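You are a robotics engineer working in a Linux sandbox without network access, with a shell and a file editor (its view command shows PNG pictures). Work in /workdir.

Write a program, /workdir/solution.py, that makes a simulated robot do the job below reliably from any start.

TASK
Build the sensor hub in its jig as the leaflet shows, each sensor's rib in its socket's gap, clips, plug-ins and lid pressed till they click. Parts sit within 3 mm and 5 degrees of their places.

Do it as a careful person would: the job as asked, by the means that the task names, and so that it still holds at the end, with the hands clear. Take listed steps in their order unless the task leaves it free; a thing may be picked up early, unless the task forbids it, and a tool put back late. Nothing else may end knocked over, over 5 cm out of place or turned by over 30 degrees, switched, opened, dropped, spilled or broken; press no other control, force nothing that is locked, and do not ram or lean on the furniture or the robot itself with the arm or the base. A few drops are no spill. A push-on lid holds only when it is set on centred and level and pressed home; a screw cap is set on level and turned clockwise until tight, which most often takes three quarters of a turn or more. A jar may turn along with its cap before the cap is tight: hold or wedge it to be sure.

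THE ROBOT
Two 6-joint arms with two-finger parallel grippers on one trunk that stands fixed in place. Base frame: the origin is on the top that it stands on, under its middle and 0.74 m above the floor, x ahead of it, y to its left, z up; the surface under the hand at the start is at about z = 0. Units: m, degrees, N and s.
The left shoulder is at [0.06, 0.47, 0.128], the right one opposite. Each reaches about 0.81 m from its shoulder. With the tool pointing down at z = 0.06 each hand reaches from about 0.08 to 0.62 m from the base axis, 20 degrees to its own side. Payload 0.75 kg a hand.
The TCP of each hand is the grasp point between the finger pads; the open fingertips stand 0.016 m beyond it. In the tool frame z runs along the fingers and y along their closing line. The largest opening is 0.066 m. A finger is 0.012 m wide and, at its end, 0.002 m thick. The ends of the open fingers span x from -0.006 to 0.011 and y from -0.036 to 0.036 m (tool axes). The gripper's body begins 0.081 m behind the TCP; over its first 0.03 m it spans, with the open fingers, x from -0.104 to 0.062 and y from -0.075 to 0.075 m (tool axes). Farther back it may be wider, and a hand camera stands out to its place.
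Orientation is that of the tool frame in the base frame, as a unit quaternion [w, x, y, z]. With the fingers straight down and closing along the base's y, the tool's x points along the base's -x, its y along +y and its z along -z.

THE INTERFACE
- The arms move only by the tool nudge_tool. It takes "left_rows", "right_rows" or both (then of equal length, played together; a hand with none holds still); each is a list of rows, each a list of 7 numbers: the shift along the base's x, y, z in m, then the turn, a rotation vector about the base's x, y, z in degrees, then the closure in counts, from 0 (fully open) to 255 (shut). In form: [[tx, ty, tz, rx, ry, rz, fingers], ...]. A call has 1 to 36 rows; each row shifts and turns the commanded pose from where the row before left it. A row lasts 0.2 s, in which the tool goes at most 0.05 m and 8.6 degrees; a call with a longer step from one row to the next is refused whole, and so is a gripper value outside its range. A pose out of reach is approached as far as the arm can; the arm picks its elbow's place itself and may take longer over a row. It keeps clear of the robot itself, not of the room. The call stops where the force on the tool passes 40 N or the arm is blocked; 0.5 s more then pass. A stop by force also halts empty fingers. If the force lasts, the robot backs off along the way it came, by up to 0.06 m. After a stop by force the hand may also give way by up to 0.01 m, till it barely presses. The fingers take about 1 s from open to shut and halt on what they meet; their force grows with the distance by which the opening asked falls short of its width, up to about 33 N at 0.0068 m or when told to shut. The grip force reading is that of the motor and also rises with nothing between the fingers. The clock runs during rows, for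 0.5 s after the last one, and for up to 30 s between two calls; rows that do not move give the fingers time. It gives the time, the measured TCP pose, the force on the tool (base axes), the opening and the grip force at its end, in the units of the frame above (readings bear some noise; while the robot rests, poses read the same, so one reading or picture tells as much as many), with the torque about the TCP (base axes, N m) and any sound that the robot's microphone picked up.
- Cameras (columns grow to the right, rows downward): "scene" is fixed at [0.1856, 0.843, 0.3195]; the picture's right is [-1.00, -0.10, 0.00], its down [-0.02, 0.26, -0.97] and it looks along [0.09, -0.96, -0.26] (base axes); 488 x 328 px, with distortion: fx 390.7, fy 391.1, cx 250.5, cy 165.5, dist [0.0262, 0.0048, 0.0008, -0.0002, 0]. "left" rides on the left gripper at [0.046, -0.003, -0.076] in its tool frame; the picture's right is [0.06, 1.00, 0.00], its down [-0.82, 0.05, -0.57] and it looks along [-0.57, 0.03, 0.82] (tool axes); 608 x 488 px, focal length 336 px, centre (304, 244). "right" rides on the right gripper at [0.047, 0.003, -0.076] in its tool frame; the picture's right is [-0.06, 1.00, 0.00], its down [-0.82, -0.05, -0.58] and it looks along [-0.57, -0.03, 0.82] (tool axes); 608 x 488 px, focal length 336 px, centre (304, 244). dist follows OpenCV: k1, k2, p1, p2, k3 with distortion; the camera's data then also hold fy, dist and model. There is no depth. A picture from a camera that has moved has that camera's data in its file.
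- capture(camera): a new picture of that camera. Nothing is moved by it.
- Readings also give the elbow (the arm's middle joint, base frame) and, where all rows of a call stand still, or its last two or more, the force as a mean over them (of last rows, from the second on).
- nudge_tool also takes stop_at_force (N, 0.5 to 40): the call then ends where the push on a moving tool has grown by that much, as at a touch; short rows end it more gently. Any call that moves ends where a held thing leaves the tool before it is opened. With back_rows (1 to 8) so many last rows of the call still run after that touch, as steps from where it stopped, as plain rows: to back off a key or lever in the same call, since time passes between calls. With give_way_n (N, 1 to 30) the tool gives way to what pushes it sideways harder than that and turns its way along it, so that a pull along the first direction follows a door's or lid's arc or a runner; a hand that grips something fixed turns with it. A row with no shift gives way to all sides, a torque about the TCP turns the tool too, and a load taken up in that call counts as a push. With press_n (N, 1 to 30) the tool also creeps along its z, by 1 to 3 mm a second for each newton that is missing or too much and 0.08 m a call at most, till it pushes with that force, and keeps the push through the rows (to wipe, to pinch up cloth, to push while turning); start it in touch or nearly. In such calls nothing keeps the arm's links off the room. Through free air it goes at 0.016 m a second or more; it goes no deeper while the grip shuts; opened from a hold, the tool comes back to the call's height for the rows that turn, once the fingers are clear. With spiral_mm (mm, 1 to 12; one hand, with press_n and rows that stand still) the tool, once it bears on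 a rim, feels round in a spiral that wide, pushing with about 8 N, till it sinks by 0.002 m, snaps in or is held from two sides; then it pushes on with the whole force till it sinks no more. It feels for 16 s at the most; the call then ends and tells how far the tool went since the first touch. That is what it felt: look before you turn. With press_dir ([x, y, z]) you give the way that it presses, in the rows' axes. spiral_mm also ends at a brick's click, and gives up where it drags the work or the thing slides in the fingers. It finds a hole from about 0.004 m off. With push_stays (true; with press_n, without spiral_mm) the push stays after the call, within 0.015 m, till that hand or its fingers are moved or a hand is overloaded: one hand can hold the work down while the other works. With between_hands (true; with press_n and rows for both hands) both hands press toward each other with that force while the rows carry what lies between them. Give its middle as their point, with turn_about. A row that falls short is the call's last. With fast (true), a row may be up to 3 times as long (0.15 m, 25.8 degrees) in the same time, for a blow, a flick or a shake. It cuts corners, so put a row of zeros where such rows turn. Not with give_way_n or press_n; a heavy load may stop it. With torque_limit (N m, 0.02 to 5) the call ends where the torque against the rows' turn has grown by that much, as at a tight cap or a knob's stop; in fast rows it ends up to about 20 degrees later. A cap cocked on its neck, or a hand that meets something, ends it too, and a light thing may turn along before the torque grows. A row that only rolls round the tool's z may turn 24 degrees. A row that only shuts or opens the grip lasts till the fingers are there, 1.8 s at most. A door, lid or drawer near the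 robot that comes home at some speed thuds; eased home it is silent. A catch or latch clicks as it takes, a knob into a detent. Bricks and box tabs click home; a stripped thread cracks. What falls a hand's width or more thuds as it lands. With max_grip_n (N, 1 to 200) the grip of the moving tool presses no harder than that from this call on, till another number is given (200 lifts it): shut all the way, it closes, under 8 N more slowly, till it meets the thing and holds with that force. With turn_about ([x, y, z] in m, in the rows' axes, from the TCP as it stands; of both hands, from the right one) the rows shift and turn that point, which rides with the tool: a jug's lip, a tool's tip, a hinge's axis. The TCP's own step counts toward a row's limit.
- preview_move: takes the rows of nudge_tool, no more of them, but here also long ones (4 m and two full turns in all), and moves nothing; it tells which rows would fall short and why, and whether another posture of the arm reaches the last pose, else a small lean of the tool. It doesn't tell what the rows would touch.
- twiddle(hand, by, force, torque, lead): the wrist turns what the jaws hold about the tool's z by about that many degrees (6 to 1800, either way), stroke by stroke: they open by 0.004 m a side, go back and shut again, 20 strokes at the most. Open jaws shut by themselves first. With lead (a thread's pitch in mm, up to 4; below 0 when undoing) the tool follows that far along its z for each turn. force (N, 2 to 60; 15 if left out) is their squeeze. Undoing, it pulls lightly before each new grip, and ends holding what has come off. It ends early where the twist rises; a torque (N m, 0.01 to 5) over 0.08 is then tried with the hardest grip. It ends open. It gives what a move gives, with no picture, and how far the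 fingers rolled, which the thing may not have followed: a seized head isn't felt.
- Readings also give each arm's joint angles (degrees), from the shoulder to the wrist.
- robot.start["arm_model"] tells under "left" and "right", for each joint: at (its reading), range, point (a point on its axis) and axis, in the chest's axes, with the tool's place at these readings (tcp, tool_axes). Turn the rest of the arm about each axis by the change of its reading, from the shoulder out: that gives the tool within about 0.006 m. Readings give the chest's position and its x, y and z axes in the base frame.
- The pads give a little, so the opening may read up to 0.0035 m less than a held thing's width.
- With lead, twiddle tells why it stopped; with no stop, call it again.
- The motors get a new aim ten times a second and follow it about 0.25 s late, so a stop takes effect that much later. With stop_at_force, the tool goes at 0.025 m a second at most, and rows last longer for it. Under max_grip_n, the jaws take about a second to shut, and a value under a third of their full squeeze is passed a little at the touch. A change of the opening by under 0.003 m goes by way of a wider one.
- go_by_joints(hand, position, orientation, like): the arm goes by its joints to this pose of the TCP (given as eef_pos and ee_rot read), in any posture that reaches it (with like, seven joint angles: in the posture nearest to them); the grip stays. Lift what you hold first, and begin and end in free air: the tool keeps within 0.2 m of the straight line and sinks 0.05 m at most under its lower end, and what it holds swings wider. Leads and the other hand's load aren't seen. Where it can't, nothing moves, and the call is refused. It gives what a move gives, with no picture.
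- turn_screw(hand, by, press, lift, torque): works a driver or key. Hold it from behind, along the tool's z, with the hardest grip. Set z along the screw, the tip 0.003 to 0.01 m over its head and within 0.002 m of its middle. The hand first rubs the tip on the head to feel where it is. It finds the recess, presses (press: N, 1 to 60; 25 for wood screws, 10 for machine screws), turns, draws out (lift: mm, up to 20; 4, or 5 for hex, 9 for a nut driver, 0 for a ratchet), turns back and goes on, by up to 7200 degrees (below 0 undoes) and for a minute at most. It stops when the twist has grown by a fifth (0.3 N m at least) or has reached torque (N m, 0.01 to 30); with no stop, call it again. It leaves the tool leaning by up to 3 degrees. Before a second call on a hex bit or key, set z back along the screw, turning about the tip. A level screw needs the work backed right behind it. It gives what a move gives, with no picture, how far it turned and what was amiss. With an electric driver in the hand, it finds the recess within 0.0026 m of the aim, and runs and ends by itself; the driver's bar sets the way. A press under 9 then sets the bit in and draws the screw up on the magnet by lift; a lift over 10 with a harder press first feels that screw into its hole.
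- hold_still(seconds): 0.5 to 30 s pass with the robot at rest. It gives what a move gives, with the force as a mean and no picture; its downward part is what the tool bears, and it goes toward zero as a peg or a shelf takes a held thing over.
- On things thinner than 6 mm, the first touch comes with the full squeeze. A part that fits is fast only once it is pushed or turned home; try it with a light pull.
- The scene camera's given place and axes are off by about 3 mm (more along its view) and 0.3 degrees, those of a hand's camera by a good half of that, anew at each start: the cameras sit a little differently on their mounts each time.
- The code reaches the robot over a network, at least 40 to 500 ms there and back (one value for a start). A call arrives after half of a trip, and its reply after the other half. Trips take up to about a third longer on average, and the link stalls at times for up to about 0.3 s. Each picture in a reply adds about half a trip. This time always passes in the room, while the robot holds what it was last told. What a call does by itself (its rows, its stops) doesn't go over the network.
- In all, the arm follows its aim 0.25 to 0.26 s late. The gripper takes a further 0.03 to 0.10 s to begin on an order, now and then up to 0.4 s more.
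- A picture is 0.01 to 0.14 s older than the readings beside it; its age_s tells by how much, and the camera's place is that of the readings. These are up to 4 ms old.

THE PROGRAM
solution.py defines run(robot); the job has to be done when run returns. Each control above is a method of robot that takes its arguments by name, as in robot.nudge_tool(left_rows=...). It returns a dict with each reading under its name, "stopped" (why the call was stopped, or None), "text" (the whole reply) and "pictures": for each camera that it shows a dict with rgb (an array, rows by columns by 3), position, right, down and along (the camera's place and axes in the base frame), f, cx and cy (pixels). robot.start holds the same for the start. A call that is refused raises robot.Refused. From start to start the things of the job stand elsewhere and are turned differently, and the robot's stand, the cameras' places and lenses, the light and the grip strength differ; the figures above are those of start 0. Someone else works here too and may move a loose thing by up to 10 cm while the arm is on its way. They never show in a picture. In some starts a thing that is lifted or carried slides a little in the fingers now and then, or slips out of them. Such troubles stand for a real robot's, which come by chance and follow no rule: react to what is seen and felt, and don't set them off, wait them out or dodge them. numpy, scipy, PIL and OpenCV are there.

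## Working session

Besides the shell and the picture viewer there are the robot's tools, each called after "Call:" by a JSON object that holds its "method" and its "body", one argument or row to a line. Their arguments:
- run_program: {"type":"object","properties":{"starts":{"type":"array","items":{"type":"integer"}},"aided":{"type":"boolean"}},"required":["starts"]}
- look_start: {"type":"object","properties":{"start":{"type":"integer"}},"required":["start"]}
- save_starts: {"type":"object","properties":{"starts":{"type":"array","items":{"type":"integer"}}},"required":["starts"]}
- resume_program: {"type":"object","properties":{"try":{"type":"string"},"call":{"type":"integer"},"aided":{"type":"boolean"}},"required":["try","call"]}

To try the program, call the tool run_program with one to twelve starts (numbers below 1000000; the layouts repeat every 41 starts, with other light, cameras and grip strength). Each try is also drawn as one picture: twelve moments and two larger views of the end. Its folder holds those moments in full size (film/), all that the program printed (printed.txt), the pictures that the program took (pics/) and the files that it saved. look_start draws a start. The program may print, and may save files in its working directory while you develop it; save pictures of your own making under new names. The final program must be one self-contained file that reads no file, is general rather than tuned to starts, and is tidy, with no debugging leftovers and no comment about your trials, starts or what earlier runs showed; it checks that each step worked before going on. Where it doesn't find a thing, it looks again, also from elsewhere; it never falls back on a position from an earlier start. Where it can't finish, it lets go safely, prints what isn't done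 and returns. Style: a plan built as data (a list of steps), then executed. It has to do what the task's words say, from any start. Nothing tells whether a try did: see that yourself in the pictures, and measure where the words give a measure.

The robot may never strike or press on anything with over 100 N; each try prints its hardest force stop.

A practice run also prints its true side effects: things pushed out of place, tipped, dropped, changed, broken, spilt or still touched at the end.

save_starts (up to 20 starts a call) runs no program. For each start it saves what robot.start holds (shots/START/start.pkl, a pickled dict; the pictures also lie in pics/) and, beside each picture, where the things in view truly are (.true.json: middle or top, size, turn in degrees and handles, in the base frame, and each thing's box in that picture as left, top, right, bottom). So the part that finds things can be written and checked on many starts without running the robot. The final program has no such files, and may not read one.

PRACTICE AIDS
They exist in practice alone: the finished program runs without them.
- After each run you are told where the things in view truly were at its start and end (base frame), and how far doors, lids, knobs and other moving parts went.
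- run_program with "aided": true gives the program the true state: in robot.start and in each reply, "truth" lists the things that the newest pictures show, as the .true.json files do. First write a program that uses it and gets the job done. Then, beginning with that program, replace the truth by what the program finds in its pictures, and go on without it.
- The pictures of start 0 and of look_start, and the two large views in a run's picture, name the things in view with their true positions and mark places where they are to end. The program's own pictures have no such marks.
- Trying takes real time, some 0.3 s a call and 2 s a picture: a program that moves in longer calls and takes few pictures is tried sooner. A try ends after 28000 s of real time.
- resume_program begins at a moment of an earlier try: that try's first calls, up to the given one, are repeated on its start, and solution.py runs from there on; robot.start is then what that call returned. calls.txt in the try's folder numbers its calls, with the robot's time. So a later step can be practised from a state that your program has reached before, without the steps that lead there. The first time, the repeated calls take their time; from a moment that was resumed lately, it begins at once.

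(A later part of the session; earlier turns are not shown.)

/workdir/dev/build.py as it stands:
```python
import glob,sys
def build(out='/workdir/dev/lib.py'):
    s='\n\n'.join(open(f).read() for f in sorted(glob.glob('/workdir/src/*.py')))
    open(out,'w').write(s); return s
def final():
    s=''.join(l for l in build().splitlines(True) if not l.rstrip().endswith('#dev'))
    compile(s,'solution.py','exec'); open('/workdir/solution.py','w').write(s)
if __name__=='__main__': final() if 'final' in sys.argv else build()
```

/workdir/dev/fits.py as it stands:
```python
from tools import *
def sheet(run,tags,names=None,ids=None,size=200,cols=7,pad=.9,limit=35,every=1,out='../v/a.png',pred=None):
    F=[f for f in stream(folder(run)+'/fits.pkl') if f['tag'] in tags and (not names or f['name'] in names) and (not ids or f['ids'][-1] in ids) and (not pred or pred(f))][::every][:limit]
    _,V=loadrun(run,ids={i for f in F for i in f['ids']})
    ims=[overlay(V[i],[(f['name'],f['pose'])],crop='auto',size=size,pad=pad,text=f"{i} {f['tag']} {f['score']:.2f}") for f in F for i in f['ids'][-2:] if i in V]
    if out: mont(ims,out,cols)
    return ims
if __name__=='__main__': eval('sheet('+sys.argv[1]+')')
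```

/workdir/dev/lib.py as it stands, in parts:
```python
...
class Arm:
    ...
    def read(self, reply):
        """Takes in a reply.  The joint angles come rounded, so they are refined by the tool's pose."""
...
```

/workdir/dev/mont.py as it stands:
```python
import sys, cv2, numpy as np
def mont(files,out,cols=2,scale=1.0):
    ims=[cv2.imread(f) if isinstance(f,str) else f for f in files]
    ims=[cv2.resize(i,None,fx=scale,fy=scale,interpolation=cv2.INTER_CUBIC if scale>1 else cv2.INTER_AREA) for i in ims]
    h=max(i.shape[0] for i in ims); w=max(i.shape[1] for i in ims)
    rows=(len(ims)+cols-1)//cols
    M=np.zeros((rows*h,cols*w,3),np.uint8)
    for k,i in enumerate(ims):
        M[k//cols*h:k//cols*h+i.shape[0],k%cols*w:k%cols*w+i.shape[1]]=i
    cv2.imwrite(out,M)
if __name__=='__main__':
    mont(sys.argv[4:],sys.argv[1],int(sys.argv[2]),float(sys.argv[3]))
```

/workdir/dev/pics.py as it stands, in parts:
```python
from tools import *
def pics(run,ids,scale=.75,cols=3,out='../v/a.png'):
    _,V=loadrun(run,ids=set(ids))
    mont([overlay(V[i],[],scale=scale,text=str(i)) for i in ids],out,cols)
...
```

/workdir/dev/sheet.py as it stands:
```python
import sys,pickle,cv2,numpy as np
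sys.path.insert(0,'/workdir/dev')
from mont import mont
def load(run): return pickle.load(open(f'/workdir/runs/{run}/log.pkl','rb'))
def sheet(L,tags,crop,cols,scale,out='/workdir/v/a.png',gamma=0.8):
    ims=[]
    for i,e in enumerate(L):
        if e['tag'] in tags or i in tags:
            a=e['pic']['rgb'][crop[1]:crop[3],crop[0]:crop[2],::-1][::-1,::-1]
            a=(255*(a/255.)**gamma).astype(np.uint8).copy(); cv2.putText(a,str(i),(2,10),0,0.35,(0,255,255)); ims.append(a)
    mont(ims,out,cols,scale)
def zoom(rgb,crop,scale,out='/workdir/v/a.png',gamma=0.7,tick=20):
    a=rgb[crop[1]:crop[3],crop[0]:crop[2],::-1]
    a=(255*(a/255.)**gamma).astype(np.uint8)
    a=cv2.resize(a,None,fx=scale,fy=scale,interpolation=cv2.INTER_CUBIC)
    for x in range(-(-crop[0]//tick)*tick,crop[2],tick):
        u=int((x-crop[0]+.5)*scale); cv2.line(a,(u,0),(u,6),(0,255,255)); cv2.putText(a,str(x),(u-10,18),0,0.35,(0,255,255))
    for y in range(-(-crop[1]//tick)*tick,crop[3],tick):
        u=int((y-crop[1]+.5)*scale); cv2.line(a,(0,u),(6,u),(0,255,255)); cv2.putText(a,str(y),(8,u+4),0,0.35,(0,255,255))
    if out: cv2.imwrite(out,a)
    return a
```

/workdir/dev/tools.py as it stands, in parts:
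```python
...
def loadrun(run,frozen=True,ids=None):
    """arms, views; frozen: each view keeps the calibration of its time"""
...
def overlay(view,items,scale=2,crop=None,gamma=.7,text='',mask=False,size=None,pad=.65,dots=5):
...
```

Call:
{"method": "run_program", "body": {
  "starts": [221,222,223,224,225,226,227,228,229,230,231,232],
  "aided": true
}}

```text
start 221: the program ran to its end; ended at 2042 s after 1214 calls; force stops 0; side effects: none; picture: runs/025_start221/film.png
truly, at the start (base frame, m): hub board middle [0.495, 0.183, 0.012], turned -100.0 degrees; white spacer middle [0.391, 0.265, 0.007], turned -121.0 degrees; white spacer middle [0.531, -0.044, 0.007], turned 12.0 degrees; white spacer middle [0.45, 0.07, 0.007], turned -173.0 degrees; yellow board clip middle [0.146, 0.157, 0.007], turned 148.0 degrees; yellow board clip middle [0.317, 0.115, 0.011], turned 111.0 degrees; yellow board clip middle [0.102, 0.003, 0.007], turned -8.0 degrees; yellow board clip middle [0.399, 0.151, 0.007], turned -145.0 degrees; flex sensor middle [0.146, -0.365, 0.018], turned 19.0 degrees; flex sensor middle [0.374, -0.346, 0.018], turned -170.0 degrees; flex sensor middle [0.342, -0.404, 0.022], turned -161.0 degrees; flex sensor middle [0.147, -0.213, 0.018], turned -74.0 degrees; blue relay middle [0.479, -0.067, 0.012], turned 75.0 degrees; blue relay middle [0.311, -0.35, 0.016], turned -115.0 degrees; green terminal block middle [0.105, -0.094, 0.01], turned -125.0 degrees; red fuse middle [0.145, -0.156, 0.002], turned -172.0 degrees
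truly, at the end (base frame, m): hub board middle [0.294, -0.051, 0.039], turned -90.0 degrees; yellow board clip middle [0.33, -0.107, 0.036], turned 128.0 degrees; yellow board clip middle [0.258, -0.097, 0.036], turned 169.0 degrees; yellow board clip middle [0.33, 0.005, 0.036], turned 173.0 degrees; blue relay middle [0.326, -0.081, 0.041], turned 90.0 degrees; blue relay middle [0.326, -0.021, 0.042], turned -90.0 degrees; hub lid middle [0.294, -0.051, 0.047], turned -90.0 degrees; plug-in tray middle [0.29, -0.315, 0.005], turned -90.0 degrees; spacer tray middle [0.29, 0.215, 0.005], turned -90.0 degrees
Trying again: dropped spacer
Trying again: dropped clip
Trying again: dropped relay
Trying again: dropped fuse
Trying again: dropped sensor
The hub is built.

start 222: the program ran to its end; ended at 1110 s after 492 calls; force stops 0; side effects: none; picture: runs/025_start222/film.png
truly, at the start (base frame, m): hub board middle [0.465, 0.294, 0.012], turned -116.0 degrees; white spacer middle [0.379, 0.441, 0.007], turned -79.0 degrees; white spacer middle [0.4, 0.05, 0.007], turned 3.0 degrees; white spacer middle [0.127, 0.107, 0.007], turned 161.0 degrees; yellow board clip middle [0.269, 0.366, 0.011], turned 47.0 degrees; yellow board clip middle [0.35, 0.221, 0.011], turned 116.0 degrees; yellow board clip middle [0.438, 0.169, 0.007], turned 157.0 degrees; flex sensor middle [0.282, -0.286, 0.022], turned -6.0 degrees; flex sensor middle [0.137, -0.05, 0.018], turned -110.0 degrees; flex sensor middle [0.474, -0.4, 0.018], turned 139.0 degrees; flex sensor middle [0.099, -0.268, 0.018], turned -55.0 degrees; blue relay middle [0.184, 0.029, 0.012], turned 11.0 degrees; blue relay middle [0.465, 0.067, 0.012], turned -67.0 degrees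; green terminal block middle [0.231, -0.274, 0.014], turned -110.0 degrees; red fuse middle [0.439, -0.321, 0.002], turned 152.0 degrees; hub lid middle [0.48, -0.198, 0.033], turned -89.0 degrees
truly, at the end (base frame, m): hub board middle [0.295, 0.001, 0.039], turned -90.0 degrees; white spacer middle [0.26, 0.057, 0.021], turned -79.0 degrees; yellow board clip middle [0.259, 0.057, 0.036], turned 81.0 degrees; yellow board clip middle [0.259, -0.045, 0.036], turned 73.0 degrees; flex sensor middle [0.282, -0.286, 0.022], turned -6.0 degrees; flex sensor middle [0.137, -0.05, 0.018], turned -110.0 degrees; flex sensor middle [0.474, -0.4, 0.018], turned 139.0 degrees; flex sensor middle [0.099, -0.268, 0.018], turned -55.0 degrees; blue relay middle [0.184, 0.029, 0.012], turned 11.0 degrees; blue relay middle [0.465, 0.067, 0.012], turned -67.0 degrees; green terminal block middle [0.231, -0.274, 0.014], turned -110.0 degrees; hub lid middle [0.48, -0.198, 0.033], turned -89.0 degrees; spacer tray middle [0.29, 0.265, 0.005], turned -90.0 degrees; plug-in tray middle [0.276, -0.252, 0.005], turned -84.0 degrees
Trying again: dropped clip
Trying again: the clip is not where it was
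Stopped: no clip is to be seen. Not fitted: clip, relay, relay, fuse, block, sensor, sensor, sensor, sensor, lid

start 223: the program ran to its end; ended at 1544 s after 830 calls; force stops 0; side effects: none; picture: runs/025_start223/film.png
truly, at the start (base frame, m): hub board middle [0.481, 0.391, 0.012], turned -48.0 degrees; white spacer middle [0.378, 0.375, 0.007], turned -13.0 degrees; white spacer middle [0.258, 0.487, 0.007], turned 143.0 degrees; yellow board clip middle [0.319, 0.23, 0.011], turned -125.0 degrees; yellow board clip middle [0.328, 0.456, 0.007], turned 3.0 degrees; flex sensor middle [0.44, -0.359, 0.018], turned 26.0 degrees; flex sensor middle [0.399, 0.021, 0.018], turned -166.0 degrees; flex sensor middle [0.189, 0.086, 0.018], turned -74.0 degrees; flex sensor middle [0.186, -0.033, 0.018], turned -52.0 degrees; blue relay middle [0.036, -0.13, 0.012], turned -121.0 degrees; blue relay middle [0.512, 0.093, 0.012], turned 177.0 degrees; green terminal block middle [0.099, -0.017, 0.01], turned -113.0 degrees; red fuse middle [0.142, -0.298, 0.002], turned -47.0 degrees; hub lid middle [0.463, -0.133, 0.033], turned -107.0 degrees; spacer tray middle [0.283, 0.306, 0.005], turned -91.0 degrees; plug-in tray middle [0.29, -0.215, 0.005], turned -90.0 degrees
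truly, at the end (base frame, m): hub board middle [0.295, 0.049, 0.039], turned -90.0 degrees; yellow board clip middle [0.331, -0.007, 0.036], turned 95.0 degrees; yellow board clip middle [0.259, 0.003, 0.036], turned 55.0 degrees; flex sensor middle [0.294, 0.01, 0.047], turned -90.0 degrees; flex sensor middle [0.294, 0.036, 0.047], turned -90.0 degrees; flex sensor middle [0.294, 0.088, 0.047], turned -90.0 degrees; flex sensor middle [0.294, 0.062, 0.047], turned -90.0 degrees; blue relay middle [0.327, 0.019, 0.041], turned 89.0 degrees; blue relay middle [0.327, 0.079, 0.042], turned 89.0 degrees; green terminal block middle [0.263, 0.069, 0.038], turned -91.0 degrees; red fuse middle [0.263, 0.031, 0.039], turned 92.0 degrees; hub lid middle [0.295, 0.049, 0.047], turned -90.0 degrees; spacer tray middle [0.283, 0.306, 0.005], turned -91.0 degrees; plug-in tray middle [0.29, -0.215, 0.005], turned -90.0 degrees
Trying again: dropped clip
Trying again: the clip is not where it was
Trying again: the clip is not where it was
Trying again: the clip is not where it was
Trying again: dropped relay
Trying again: dropped sensor
The hub is built.

start 224: the program ran to its end; ended at 1559 s after 934 calls; force stops 0; side effects: none; picture: runs/025_start224/film.png
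truly, at the start (base frame, m): hub board middle [0.602, 0.267, 0.012], turned 162.0 degrees; white spacer middle [0.331, 0.309, 0.011], turned 57.0 degrees; white spacer middle [0.299, 0.153, 0.011], turned -169.0 degrees; yellow board clip middle [0.479, 0.118, 0.007], turned -22.0 degrees; yellow board clip middle [0.448, 0.153, 0.007], turned 123.0 degrees; flex sensor middle [0.302, -0.348, 0.022], turned 62.0 degrees; flex sensor middle [0.457, 0.048, 0.018], turned -111.0 degrees; flex sensor middle [0.139, -0.282, 0.018], turned -130.0 degrees; flex sensor middle [0.221, -0.427, 0.018], turned -7.0 degrees; blue relay middle [0.469, -0.014, 0.012], turned 121.0 degrees; blue relay middle [0.425, -0.148, 0.012], turned 26.0 degrees; green terminal block middle [0.051, -0.114, 0.01], turned -9.0 degrees; red fuse middle [0.147, -0.132, 0.002], turned 30.0 degrees; hub lid middle [0.443, -0.277, 0.033], turned -84.0 degrees; spacer tray middle [0.287, 0.251, 0.005], turned -91.0 degrees; hub base middle [0.295, 0.0, 0.023], turned -90.0 degrees
truly, at the end (base frame, m): hub board middle [0.602, 0.267, 0.012], turned 162.0 degrees; white spacer middle [0.26, -0.047, 0.021], turned 162.0 degrees; white spacer middle [0.26, 0.055, 0.021], turned 121.0 degrees; white spacer middle [0.335, 0.009, 0.021], turned 120.0 degrees; yellow board clip middle [0.11, 0.209, 0.007], turned 11.0 degrees; yellow board clip middle [0.207, 0.424, 0.007], turned -112.0 degrees; flex sensor middle [0.302, -0.348, 0.022], turned 62.0 degrees; flex sensor middle [0.457, 0.048, 0.018], turned -111.0 degrees; flex sensor middle [0.139, -0.282, 0.018], turned -130.0 degrees; flex sensor middle [0.221, -0.427, 0.018], turned -7.0 degrees; blue relay middle [0.469, -0.014, 0.012],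 turned 121.0 degrees; blue relay middle [0.425, -0.148, 0.012], turned 26.0 degrees; green terminal block middle [0.051, -0.114, 0.01], turned -9.0 degrees; red fuse middle [0.147, -0.132, 0.002], turned 30.0 degrees; hub lid middle [0.443, -0.277, 0.033], turned -84.0 degrees; plug-in tray middle [0.29, -0.265, 0.005], turned -90.0 degrees
Trying again: dropped spacer
Trying again: dropped spacer
Trying again: the spacer is not where it was
Stopped: no spacer is to be seen. Not fitted: spacer, board, clip, clip, clip, clip, relay, relay, fuse, block, sensor, sensor, sensor, sensor, lid

start 225: the program ran to its end; ended at 1723 s after 1433 calls; force stops 0; side effects: none; picture: runs/025_start225/film.png
truly, at the start (base frame, m): hub board middle [0.372, 0.128, 0.012], turned 98.0 degrees; white spacer middle [0.453, 0.328, 0.007], turned -105.0 degrees; white spacer middle [0.421, 0.249, 0.007], turned -154.0 degrees; white spacer middle [0.266, 0.404, 0.011], turned -115.0 degrees; white spacer middle [0.025, 0.098, 0.007], turned 32.0 degrees; yellow board clip middle [0.166, 0.282, 0.011], turned -56.0 degrees; yellow board clip middle [0.194, 0.396, 0.011], turned 30.0 degrees; yellow board clip middle [-0.029, 0.353, 0.007], turned -42.0 degrees; yellow board clip middle [0.347, 0.247, 0.007], turned 118.0 degrees; flex sensor middle [0.402, 0.019, 0.018], turned 80.0 degrees; flex sensor middle [0.156, -0.325, 0.022], turned 114.0 degrees; flex sensor middle [0.091, -0.146, 0.018], turned 107.0 degrees; blue relay middle [0.014, -0.185, 0.012], turned 8.0 degrees; green terminal block middle [0.352, -0.3, 0.01], turned 94.0 degrees; red fuse middle [0.238, -0.101, 0.002], turned -141.0 degrees; hub lid middle [0.354, -0.147, 0.033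], turned -90.0 degrees
truly, at the end (base frame, m): hub board middle [0.196, 0.049, 0.039], turned -90.0 degrees; yellow board clip middle [0.231, 0.105, 0.036], turned -52.0 degrees; yellow board clip middle [0.159, 0.003, 0.036], turned -26.0 degrees; yellow board clip middle [0.231, -0.007, 0.036], turned 142.0 degrees; yellow board clip middle [0.159, 0.105, 0.036], turned 53.0 degrees; flex sensor middle [0.194, 0.088, 0.047], turned -89.0 degrees; blue relay middle [0.228, 0.079, 0.042], turned 90.0 degrees; green terminal block middle [0.164, 0.069, 0.038], turned -90.0 degrees; red fuse middle [0.164, 0.031, 0.038], turned -90.0 degrees; hub lid middle [0.195, 0.049, 0.047], turned -90.0 degrees; spacer tray middle [0.209, 0.364, 0.005], turned -88.0 degrees; plug-in tray middle [0.202, -0.228, 0.005], turned -94.0 degrees
Trying again: dropped spacer
Trying again: dropped fuse
Trying again: dropped sensor
The hub is built.

start 226: the program ran to its end; ended at 1323 s after 692 calls; force stops 0; side effects: none; picture: runs/025_start226/film.png
truly, at the start (base frame, m): hub board middle [0.471, 0.32, 0.012], turned 174.0 degrees; white spacer middle [0.1, 0.21, 0.007], turned 33.0 degrees; white spacer middle [0.208, 0.131, 0.007], turned 57.0 degrees; white spacer middle [0.344, 0.19, 0.011], turned -9.0 degrees; white spacer middle [0.139, 0.015, 0.007], turned -165.0 degrees; yellow board clip middle [0.252, 0.377, 0.011], turned 112.0 degrees; yellow board clip middle [0.231, 0.286, 0.011], turned -38.0 degrees; yellow board clip middle [0.442, 0.04, 0.007], turned -154.0 degrees; yellow board clip middle [0.413, 0.231, 0.007], turned -55.0 degrees; flex sensor middle [0.173, 0.096, 0.018], turned 40.0 degrees; flex sensor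 middle [0.483, -0.07, 0.018], turned -29.0 degrees; blue relay middle [0.256, -0.126, 0.012], turned -37.0 degrees; blue relay middle [0.43, 0.086, 0.012], turned 99.0 degrees; green terminal block middle [0.136, -0.125, 0.01], turned 93.0 degrees; red fuse middle [0.225, -0.136, 0.002], turned -95.0 degrees; hub lid middle [0.448, -0.212, 0.033], turned -99.0 degrees
truly, at the end (base frame, m): hub board middle [0.295, -0.001, 0.039], turned -90.0 degrees; yellow board clip middle [0.259, -0.046, 0.036], turned -101.0 degrees; yellow board clip middle [0.259, 0.056, 0.036], turned -95.0 degrees; yellow board clip middle [0.331, 0.056, 0.036], turned 154.0 degrees; yellow board clip middle [0.331, -0.056, 0.036], turned 44.0 degrees; flex sensor middle [0.294, 0.038, 0.047], turned -90.0 degrees; flex sensor middle [0.483, -0.07, 0.018], turned -29.0 degrees; flex sensor middle [0.305, -0.02, 0.036], turned -6.0 degrees; flex sensor middle [0.294, 0.012, 0.047], turned -90.0 degrees; blue relay middle [0.327, -0.031, 0.041], turned -90.0 degrees; blue relay middle [0.327, 0.029, 0.041], turned 90.0 degrees; green terminal block middle [0.263, 0.019, 0.038], turned 90.0 degrees; hub lid middle [0.448, -0.212, 0.033], turned -99.0 degrees; spacer tray middle [0.286, 0.276, 0.005], turned -91.0 degrees; plug-in tray middle [0.285, -0.265, 0.005], turned -91.0 degrees
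Trying again: dropped clip
Trying again: dropped clip
Trying again: dropped sensor
Trying again: there is no way to grasp the sensor
Trying again: there is no way to grasp the sensor
Trying again: there is no way to grasp the sensor
Trying again: there is no way to grasp the sensor
Trying again: there is no way to grasp the sensor
Trying again: there is no way to grasp the sensor
Trying again: there is no way to grasp the sensor
Stopped: the sensor could not be fitted. Not fitted: sensor, sensor, lid

start 227: the program ran to its end; ended at 2034 s after 1203 calls; force stops 0; side effects: none; picture: runs/025_start227/film.png
truly, at the start (base frame, m): hub board middle [0.451, 0.241, 0.012], turned 92.0 degrees; white spacer middle [0.206, 0.244, 0.011], turned 127.0 degrees; white spacer middle [0.376, 0.157, 0.007], turned 179.0 degrees; white spacer middle [0.147, 0.161, 0.007], turned 163.0 degrees; yellow board clip middle [0.576, 0.117, 0.007], turned 109.0 degrees; yellow board clip middle [0.447, 0.078, 0.007], turned 2.0 degrees; yellow board clip middle [0.317, 0.318, 0.011], turned 24.0 degrees; yellow board clip middle [0.419, 0.019, 0.007], turned -97.0 degrees; flex sensor middle [0.322, -0.218, 0.022], turned 179.0 degrees; flex sensor middle [0.151, -0.039, 0.018], turned 22.0 degrees; flex sensor middle [0.467, -0.215, 0.018], turned -36.0 degrees; flex sensor middle [0.195, -0.259, 0.018], turned 48.0 degrees; blue relay middle [0.222, -0.409, 0.012], turned 70.0 degrees; green terminal block middle [0.456, -0.123, 0.01], turned 65.0 degrees; red fuse middle [0.494, -0.072, 0.002], turned 157.0 degrees; hub lid middle [0.471, -0.342, 0.033], turned -99.0 degrees
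truly, at the end (base frame, m): hub board middle [0.293, 0.001, 0.041], turned -89.0 degrees; white spacer middle [0.256, 0.055, 0.024], turned -136.0 degrees; white spacer middle [0.328, 0.056, 0.021], turned -79.0 degrees; yellow board clip middle [0.258, -0.046, 0.04], turned 129.0 degrees; yellow board clip middle [0.257, 0.056, 0.04], turned -13.0 degrees; yellow board clip middle [0.33, -0.056, 0.037], turned -30.0 degrees; yellow board clip middle [0.329, 0.056, 0.037], turned -123.0 degrees; flex sensor middle [0.322, -0.218, 0.022], turned 179.0 degrees; flex sensor middle [0.151, -0.039, 0.018], turned 22.0 degrees; flex sensor middle [0.467, -0.215, 0.018], turned -36.0 degrees; flex sensor middle [0.195, -0.259, 0.018], turned 48.0 degrees; blue relay middle [0.318, 0.032, 0.066], turned -87.0 degrees; blue relay middle [0.323, 0.031, 0.043], turned -89.0 degrees; green terminal block middle [0.456, -0.123, 0.01], turned 65.0 degrees; red fuse middle [0.494, -0.072, 0.002], turned 157.0 degrees; hub lid middle [0.471, -0.342, 0.033], turned -99.0 degrees
Trying again: dropped spacer
Trying again: dropped clip
Trying again: dropped relay
Trying again: the relay has slid too far in the fingers
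Trying again: the relay has slid too far in the fingers
Trying again: there is no way to grasp the relay
Trying again: there is no way to grasp the relay
Trying again: there is no way to grasp the relay
Trying again: there is no way to grasp the relay
Trying again: there is no way to grasp the relay
Stopped: the relay could not be fitted. Not fitted: relay, relay, fuse, block, sensor, sensor, sensor, sensor, lid

start 228: the program ran to its end; ended at 1392 s after 793 calls; force stops 0; side effects: none; picture: runs/025_start228/film.png
truly, at the start (base frame, m): hub board middle [0.412, 0.276, 0.012], turned 3.0 degrees; white spacer middle [0.255, 0.321, 0.011], turned -29.0 degrees; white spacer middle [0.014, 0.224, 0.007], turned 122.0 degrees; white spacer middle [0.417, 0.049, 0.007], turned 41.0 degrees; white spacer middle [0.125, 0.132, 0.007], turned -150.0 degrees; yellow board clip middle [0.47, 0.153, 0.007], turned -94.0 degrees; yellow board clip middle [0.289, 0.178, 0.011], turned 165.0 degrees; yellow board clip middle [0.365, 0.081, 0.007], turned 148.0 degrees; yellow board clip middle [0.34, 0.395, 0.007], turned -111.0 degrees; flex sensor middle [0.336, -0.22, 0.018], turned -98.0 degrees; flex sensor middle [0.221, -0.304, 0.022], turned 57.0 degrees; flex sensor middle [0.251, -0.364, 0.022], turned -14.0 degrees; flex sensor middle [0.366, 0.043, 0.018], turned -25.0 degrees; blue relay middle [0.403, -0.403, 0.012], turned 10.0 degrees; blue relay middle [0.135, -0.37, 0.016], turned -105.0 degrees; green terminal block middle [0.075, -0.065, 0.01], turned -86.0 degrees
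truly, at the end (base frame, m): hub board middle [0.245, -0.001, 0.039], turned -90.0 degrees; yellow board clip middle [0.281, -0.056, 0.036], turned -152.0 degrees; yellow board clip middle [0.209, -0.046, 0.036], turned 84.0 degrees; yellow board clip middle [0.281, 0.056, 0.036], turned 148.0 degrees; yellow board clip middle [0.209, 0.056, 0.036], turned -167.0 degrees; flex sensor middle [0.243, 0.038, 0.047], turned -89.0 degrees; flex sensor middle [0.244, -0.04, 0.047], turned -89.0 degrees; flex sensor middle [0.244, -0.014, 0.047], turned -89.0 degrees; flex sensor middle [0.243, 0.012, 0.047], turned -90.0 degrees; blue relay middle [0.276, -0.031, 0.041], turned -90.0 degrees; blue relay middle [0.277, 0.029, 0.042], turned 88.0 degrees; green terminal block middle [0.213, 0.019, 0.038], turned -90.0 degrees; red fuse middle [0.213, -0.019, 0.038], turned 89.0 degrees; hub lid middle [0.245, 0.0, 0.047], turned 90.0 degrees; plug-in tray middle [0.204, -0.282, 0.005], turned -97.0 degrees; spacer tray middle [0.24, 0.265, 0.005], turned -90.0 degrees
Trying again: dropped spacer
Trying again: the fingers did not close on the clip
Trying again: dropped relay
Trying again: dropped sensor
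The hub is built.

start 229: the program ran to its end; ended at 1218 s after 714 calls; force stops 0; side effects: none; picture: runs/025_start229/film.png
truly, at the start (base frame, m): hub board middle [0.445, 0.305, 0.012], turned 11.0 degrees; white spacer middle [0.38, 0.109, 0.007], turned -29.0 degrees; white spacer middle [0.127, 0.11, 0.007], turned -145.0 degrees; white spacer middle [0.415, 0.179, 0.007], turned -9.0 degrees; white spacer middle [0.371, 0.142, 0.007], turned 130.0 degrees; yellow board clip middle [0.381, 0.498, 0.007], turned 22.0 degrees; yellow board clip middle [0.033, 0.092, 0.007], turned -165.0 degrees; yellow board clip middle [0.382, 0.073, 0.007], turned 144.0 degrees; yellow board clip middle [0.374, 0.188, 0.007], turned 176.0 degrees; flex sensor middle [0.307, -0.363, 0.018], turned -147.0 degrees; flex sensor middle [0.076, 0.053, 0.018], turned 115.0 degrees; flex sensor middle [0.051, -0.269, 0.018], turned 175.0 degrees; blue relay middle [0.226, -0.26, 0.016], turned 138.0 degrees; blue relay middle [0.393, 0.014, 0.012], turned 2.0 degrees; green terminal block middle [0.122, 0.023, 0.01], turned -156.0 degrees; red fuse middle [0.12, -0.25, 0.002], turned -144.0 degrees
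truly, at the end (base frame, m): hub board middle [0.246, 0.051, 0.039], turned -90.0 degrees; yellow board clip middle [0.209, 0.106, 0.036], turned -41.0 degrees; yellow board clip middle [0.281, -0.006, 0.036], turned 75.0 degrees; yellow board clip middle [0.281, 0.106, 0.036], turned 110.0 degrees; flex sensor middle [0.244, 0.09, 0.047], turned -89.0 degrees; blue relay middle [0.277, 0.021, 0.042], turned 90.0 degrees; blue relay middle [0.277, 0.081, 0.041], turned 90.0 degrees; green terminal block middle [0.214, 0.071, 0.038], turned -90.0 degrees; hub lid middle [0.245, 0.05, 0.047], turned -90.0 degrees; spacer tray middle [0.24, 0.315, 0.005], turned -90.0 degrees; plug-in tray middle [0.24, -0.215, 0.005], turned -90.0 degrees
Trying again: dropped spacer
Trying again: dropped block
Trying again: the fingers did not close on the sensor
The hub is built.

start 230: the program ran to its end; ended at 1527 s after 670 calls; force stops 0; side effects: none; picture: runs/025_start230/film.png
truly, at the start (base frame, m): hub board middle [0.461, 0.292, 0.012], turned -48.0 degrees; white spacer middle [0.18, 0.233, 0.007], turned 155.0 degrees; white spacer middle [0.152, 0.066, 0.007], turned -119.0 degrees; white spacer middle [0.452, 0.136, 0.007], turned -39.0 degrees; white spacer middle [0.463, -0.046, 0.007], turned 155.0 degrees; yellow board clip middle [0.233, 0.191, 0.011], turned -6.0 degrees; yellow board clip middle [0.262, 0.143, 0.007], turned 73.0 degrees; yellow board clip middle [0.287, 0.189, 0.011], turned 79.0 degrees; yellow board clip middle [0.424, 0.07, 0.007], turned -33.0 degrees; flex sensor middle [0.298, -0.328, 0.022], turned -77.0 degrees; flex sensor middle [0.436, -0.319, 0.018], turned 23.0 degrees; flex sensor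 middle [0.196, -0.129, 0.018], turned -45.0 degrees; flex sensor middle [0.316, -0.212, 0.022], turned 72.0 degrees; blue relay middle [0.166, -0.022, 0.012], turned 38.0 degrees; blue relay middle [0.24, -0.441, 0.012], turned -60.0 degrees; green terminal block middle [0.149, -0.354, 0.01], turned -125.0 degrees
truly, at the end (base frame, m): hub board middle [0.295, 0.001, 0.039], turned -90.0 degrees; white spacer middle [0.33, 0.057, 0.021], turned -147.0 degrees; white spacer middle [0.258, 0.057, 0.021], turned -22.0 degrees; yellow board clip middle [0.258, -0.045, 0.036], turned 116.0 degrees; yellow board clip middle [0.33, -0.055, 0.036], turned 73.0 degrees; yellow board clip middle [0.258, 0.057, 0.036], turned 67.0 degrees; yellow board clip middle [0.33, 0.057, 0.036], turned -63.0 degrees; flex sensor middle [0.298, -0.328, 0.022], turned -77.0 degrees; flex sensor middle [0.436, -0.319, 0.018], turned 23.0 degrees; flex sensor middle [0.196, -0.129, 0.018], turned -45.0 degrees; flex sensor middle [0.316, -0.212, 0.022], turned 72.0 degrees; blue relay middle [0.327, 0.031, 0.041], turned 90.0 degrees; blue relay middle [0.327, -0.029, 0.041], turned 91.0 degrees; green terminal block middle [0.251, -0.121, 0.015], turned -130.0 degrees; red fuse middle [0.263, -0.017, 0.039], turned 90.0 degrees; hub lid middle [0.462, -0.194, 0.033], turned 86.0 degrees
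Trying again: the spacer is not where it was
Trying again: dropped spacer
Trying again: dropped block
Stopped: no block is to be seen. Not fitted: block, sensor, sensor, sensor, sensor, lid

start 231: the program ran to its end; ended at 852 s after 502 calls; force stops 0; side effects: hub spacer2 on the floor; picture: runs/025_start231/film.png
truly, at the start (base frame, m): hub board middle [0.472, 0.154, 0.012], turned 72.0 degrees; white spacer middle [0.183, -0.007, 0.007], turned 175.0 degrees; white spacer middle [0.461, 0.468, 0.007], turned 35.0 degrees; white spacer middle [0.103, 0.187, 0.007], turned -11.0 degrees; white spacer middle [0.322, 0.481, 0.007], turned -92.0 degrees; yellow board clip middle [0.384, 0.292, 0.007], turned -124.0 degrees; yellow board clip middle [0.334, 0.205, 0.007], turned 114.0 degrees; yellow board clip middle [0.184, 0.179, 0.007], turned 89.0 degrees; yellow board clip middle [0.402, 0.394, 0.007], turned -4.0 degrees; flex sensor middle [0.379, -0.209, 0.018], turned 81.0 degrees; flex sensor middle [0.171, 0.12, 0.018], turned -37.0 degrees; flex sensor middle [0.443, -0.318, 0.018], turned 174.0 degrees; flex sensor middle [0.09, -0.021, 0.018], turned -8.0 degrees; blue relay middle [0.379, -0.39, 0.012], turned -78.0 degrees; blue relay middle [0.41, -0.042, 0.012], turned 68.0 degrees; green terminal block middle [0.271, -0.284, 0.014], turned 167.0 degrees
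truly, at the end (base frame, m): hub board middle [0.472, 0.154, 0.012], turned 72.0 degrees; white spacer middle [0.259, 0.106, 0.021], turned -111.0 degrees; white spacer middle [0.332, 0.106, 0.021], turned 34.0 degrees; white spacer middle [0.258, 0.005, 0.021], turned -172.0 degrees; yellow board clip middle [0.384, 0.292, 0.007], turned -124.0 degrees; yellow board clip middle [0.334, 0.205, 0.007], turned 114.0 degrees; yellow board clip middle [0.184, 0.179, 0.007], turned 89.0 degrees; yellow board clip middle [0.402, 0.394, 0.007], turned -4.0 degrees; flex sensor middle [0.379, -0.209, 0.018], turned 81.0 degrees; flex sensor middle [0.171, 0.12, 0.018], turned -37.0 degrees; flex sensor middle [0.443, -0.318, 0.018], turned 174.0 degrees; flex sensor middle [0.09, -0.021, 0.018], turned -8.0 degrees; blue relay middle [0.379, -0.39, 0.012], turned -78.0 degrees; blue relay middle [0.41, -0.042, 0.012], turned 68.0 degrees; green terminal block middle [0.271, -0.284, 0.014], turned 167.0 degrees; red fuse middle [0.346, -0.35, 0.009], turned -134.0 degrees
Trying again: dropped spacer
Stopped: no spacer is to be seen. Not fitted: spacer, board, clip, clip, clip, clip, relay, relay, fuse, block, sensor, sensor, sensor, sensor, lid

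start 232: the program ran to its end; ended at 1661 s after 1054 calls; force stops 0; side effects: none; picture: runs/025_start232/film.png
truly, at the start (base frame, m): hub board middle [0.462, 0.057, 0.012], turned 44.0 degrees; white spacer middle [0.241, 0.379, 0.011], turned 180.0 degrees; white spacer middle [0.326, 0.322, 0.011], turned 32.0 degrees; yellow board clip middle [0.066, 0.056, 0.007], turned -120.0 degrees; yellow board clip middle [0.344, 0.448, 0.007], turned 8.0 degrees; yellow board clip middle [0.481, 0.188, 0.007], turned 70.0 degrees; yellow board clip middle [0.429, 0.252, 0.007], turned 115.0 degrees; flex sensor middle [0.144, -0.017, 0.018], turned 105.0 degrees; flex sensor middle [0.299, -0.346, 0.022], turned -72.0 degrees; flex sensor middle [0.098, -0.078, 0.018], turned -137.0 degrees; flex sensor middle [0.422, -0.371, 0.018], turned -19.0 degrees; blue relay middle [0.472, -0.317, 0.012], turned -95.0 degrees; blue relay middle [0.182, -0.109, 0.012], turned 131.0 degrees; green terminal block middle [0.207, -0.441, 0.01], turned -169.0 degrees; red fuse middle [0.41, -0.316, 0.002], turned -153.0 degrees; hub lid middle [0.455, -0.145, 0.033], turned -76.0 degrees
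truly, at the end (base frame, m): hub board middle [0.295, 0.001, 0.039], turned -90.0 degrees; yellow board clip middle [0.33, 0.056, 0.036], turned -84.0 degrees; yellow board clip middle [0.258, -0.046, 0.036], turned 27.0 degrees; yellow board clip middle [0.258, 0.056, 0.036], turned 85.0 degrees; flex sensor middle [0.293, -0.012, 0.047], turned -90.0 degrees; flex sensor middle [0.293, 0.014, 0.047], turned -90.0 degrees; flex sensor middle [0.293, 0.04, 0.047], turned -89.0 degrees; blue relay middle [0.327, 0.031, 0.041], turned -91.0 degrees; blue relay middle [0.327, -0.029, 0.04], turned -90.0 degrees; green terminal block middle [0.263, 0.021, 0.038], turned 90.0 degrees; red fuse middle [0.263, -0.017, 0.038], turned 91.0 degrees; hub lid middle [0.294, 0.0, 0.047], turned -90.0 degrees; spacer tray middle [0.279, 0.277, 0.005], turned -89.0 degrees; plug-in tray middle [0.29, -0.265, 0.005], turned -90.0 degrees
Trying again: the spacer is not where it was
Trying again: dropped spacer
Trying again: the spacer has slid too far in the fingers
Trying again: the spacer is not where it was
Trying again: dropped spacer
Trying again: dropped relay
Trying again: dropped lid
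Trying again: stopped in row 9 (right hand): the held thing left the tool; the commanded pose is now the measured one
The hub is built.
```

```bash
cd /workdir/dev; for s in 222 224 226 227 230; do echo == $s; n=$(grep -n DROP ../runs/025_start$s/log.txt | tail -1 | cut -d: -f1); tail -n +$n ../runs/025_start$s/log.txt | grep -v "^    c.* t[0-9]\|preview\|miss\|arrived" | awk '/view/{printf "%s ",$3;next}{print}' | cut -c1-150 | grep -v "refit.* 0\.[6-9]" | head -16; done
```

```text
== 222
DROP clip 6 19 [406.87 126.12  98.98]
SETBACK dropped clip
  spot [513. 229.   0.] 2 {'clip': 0.57}
  spot [477.  70.   0.] 3 {}
  spot [351. 184.   4.] 2 {}
  spot [366. 193.   0.] 2 {}
  spot [354. 166.   4.] 3 {}
  spot [552. 190.   0.] 1 {}
  spot [555.  88.   0.] 2 {}
  spot [ 444. -101.    0.] 1 {}
  spot [456.  76.   0.] 3 {}
  spot [459. 151.   0.] 3 {}
  spot [ 459. -101.    0.] 1 {}
MOVE clip [272.47 363.84   4.1 ] left direct 0.938 13 [-0. -0.]
  lowered [-0.27 -1.1  -0.5 ]
  gripped 11.6 13 [ 0.66  0.02 -0.36]
== 224
DROP spacer 15 26 [329.22  -6.74  97.99]
SETBACK dropped spacer
86 87 88   spot [ 456. -167.    0.] 1 {}
  spot [30. 52.  0.] 1 {}
  spot [ 417. -131.    0.] 2 {}
  spot [549. 109.   0.] 1 {'spacer': 0.33}
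  spot [543. -65.   0.] 1 {'spacer': 0.44}
  spot [ 423. -170.    0.] 1 {}
  spot [552.  76.   0.] 1 {'spacer': 0.3}
  spot [336.  16.  14.] 3 {'spacer': 0.56}
  spot [273. -65.  14.] 2 {'spacer': 0.8}
  spot [336.  52.  14.] 3 {'spacer': 0.71}
  spot [357. -80.  11.] 3 {'spacer': 0.35}
  spot [252. -86.  11.] 1 {'spacer': 0.36}
  spot [354.  91.  11.] 3 {'spacer': 0.33}
  spot [336. -44.  14.] 3 {'spacer': 0.31}
== 226
DROP sensor 27 30 [295.24 -12.13  80.74]
SETBACK dropped sensor
  spot [543. 112.   0.] 1 {'sensor': 0.56}
  spot [ 465. -116.    0.] 2 {}
  spot [543. 145.   0.] 1 {'sensor': 0.45}
  spot [ 537. -134.    0.] 1 {'sensor': 0.97}
  spot [ 261. -143.    0.] 1 {}
  spot [537. -59.   0.] 1 {'sensor': 0.59}
  spot [ 486. -122.    0.] 1 {}
  spot [480. -53.   0.] 2 {'sensor': 0.86}
  spot [294. -41.  28.] 3 {'sensor': 0.47}
  spot [294. -14.  28.] 3 {'sensor': 0.77}
  spot [234. -65.  11.] 2 {}
  spot [330. -14.  28.] 3 {}
  spot [282.  61.  28.] 2 {}
  spot [264.  -2.  28.] 3 {}
== 227
DROP relay 20 24 [327.05  31.96  94.32]
SETBACK dropped relay
  spot [ 468. -236.    0.] 1 {}
  spot [549. -41.   0.] 1 {}
  spot [378. -89.   0.] 3 {}
  spot [300. 160.   0.] 2 {}
  spot [297. -35.  29.] 3 {}
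  spot [297.  -8.  29.] 3 {}
  spot [324.  28.  29.] 3 {'relay': 0.61}
  spot [297.  16.  29.] 3 {}
  spot [336.  67.  29.] 3 {}
  spot [294.  37.  29.] 3 {}
  spot [303. -53.  29.] 2 {}
  spot [282.  64.  29.] 3 {}
  spot [357.  58.   8.] 3 {}
  spot [285. -53.  29.] 1 {}
== 230
DROP block 18 35 [ 238.26 -129.42   98.6 ]
SETBACK dropped block
  spot [ 240. -125.    0.] 3 {'block': 0.51}
  spot [ -69. -173.    0.] 1 {}
  spot [ -69. -107.    0.] 1 {}
  spot [ 312. -323.    4.] 1 {}
  spot [ 201. -119.    0.] 3 {}
  spot [ 279. -146.    0.] 3 {}
  spot [ -66. -119.    0.] 1 {}
  spot [-63. -83.   0.] 1 {}
  spot [ 174. -191.    0.] 2 {}
  spot [ 186. -113.    0.] 3 {}
  spot [ 228. -146.    0.] 3 {}
  spot [ -63. -197.    0.] 1 {}
  spot [ -66. -140.    0.] 1 {}
  spot [291. -11.  29.] 3 {'block': 0.46}
```

```bash
cd /workdir/dev && cat > t.py <<'E'
from tools import *
ims=[]
for s in (222,224,226,227,230):
    log=open(f'../runs/025_start{s}/log.txt').read()
    ids=[int(x) for x in re.findall(r'view (\d+)',log[log.rindex('DROP'):])[:3]]
    _,V=loadrun(f'025_start{s}',ids=set(ids))
    ims+=[overlay(V[i],[],scale=.8,crop=(54,40,554,340),text=f'{s} {i}') for i in ids]
mont(ims,'../v/a.png',3)
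E
python3 t.py;  n=$(grep -n DROP ../runs/025_start222/log.txt | tail -1 | cut -d: -f1); tail -n +$n ../runs/025_start222/log.txt | grep "MOVE\|SETBACK\|'clip'" | cut -c1-100 | head -30
```

```text
SETBACK dropped clip
  spot [513. 229.   0.] 2 {'clip': 0.57}
MOVE clip [272.47 363.84   4.1 ] left direct 0.938 13 [-0. -0.]
CHECKPOINT 277 Step(part='clip', on='jig', at=(-56, 36, 28.700000000000003), entry=9.5, clicks=True)
MOVE clip [209.51 427.06   0.03] left direct 1.15 13 [-10. -10.]
CHECKPOINT 309 Step(part='clip', on='jig', at=(46, -36, 28.700000000000003), entry=9.5, clicks=True)
MOVE clip [351.85 217.95   4.28] left direct 2.64 13 [20. 20.]
CHECKPOINT 339 Step(part='clip', on='jig', at=(56, 36, 28.700000000000003), entry=9.5, clicks=True)
MOVE clip [505.12 223.65   6.41] left  10.4 13 [20. 20.]
SETBACK the clip is not where it was
  spot [510. 235.   0.] 3 {'clip': 0.51}
  spot [510. 229.   0.] 7 {'clip': 0.55}
  spot [297.  37.  29.] 7 {'clip': 0.5}
  spot [294. -38.  29.] 7 {'clip': 0.5}
  spot [294. -11.  29.] 7 {'clip': 0.46}
  spot [294.  16.  29.] 7 {'clip': 0.43}
  spot [252.  46.  29.] 7 {'clip': 0.77}
  spot [324.  61.  29.] 7 {'clip': 0.76}
  spot [264.  64.  29.] 7 {'clip': 0.74}
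  spot [276. -59.  29.] 7 {'clip': 0.2}
  spot [336.  73.  14.] 7 {'clip': 0.31}
  spot [279.  64.  29.] 7 {'clip': 0.24}
  spot [315. -35.  29.] 7 {'clip': 0.4}
  spot [249.  76.  20.] 7 {'clip': 0.39}
  spot [249.  64.  14.] 7 {'clip': 0.0}
  spot [255.  34.  29.] 7 {'clip': 0.34}
  spot [273. -35.  29.] 7 {'clip': 0.74}
  spot [333. -74.  14.] 7 {'clip': 0.74}
  spot [327. -50.  29.] 7 {'clip': 0.42}
  spot [510. 229.   0.] 7 {'clip': 0.52}
```

View /workdir/v/a.png

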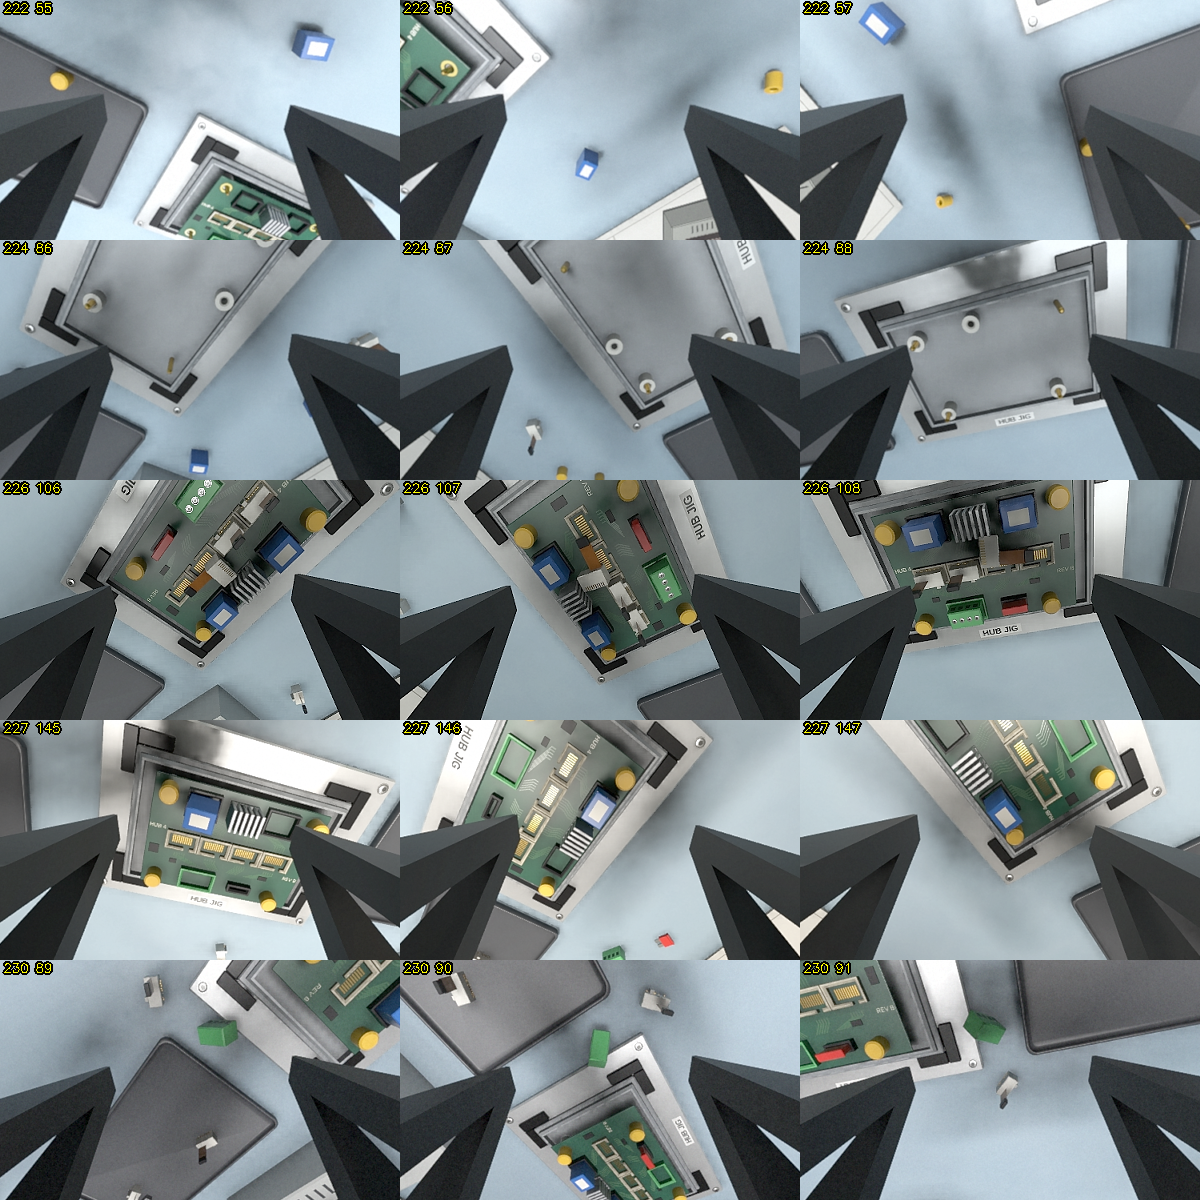

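```bash
cd /workdir/dev && cat > t.py <<'E'
from fits import *
ims=[]
for r in ('025_start222','025_start223','025_start226','025_start221'):
    ims+=sheet(r,['refit','found','held'],['clip'],out=None,limit=7,size=190,pad=.8,pred=lambda f:abs(f['pose'][2,2])<.7 or f['score']<.6)
mont(ims,'../v/a.png',7)
E
python3 t.py
```

```text
(no output)
```

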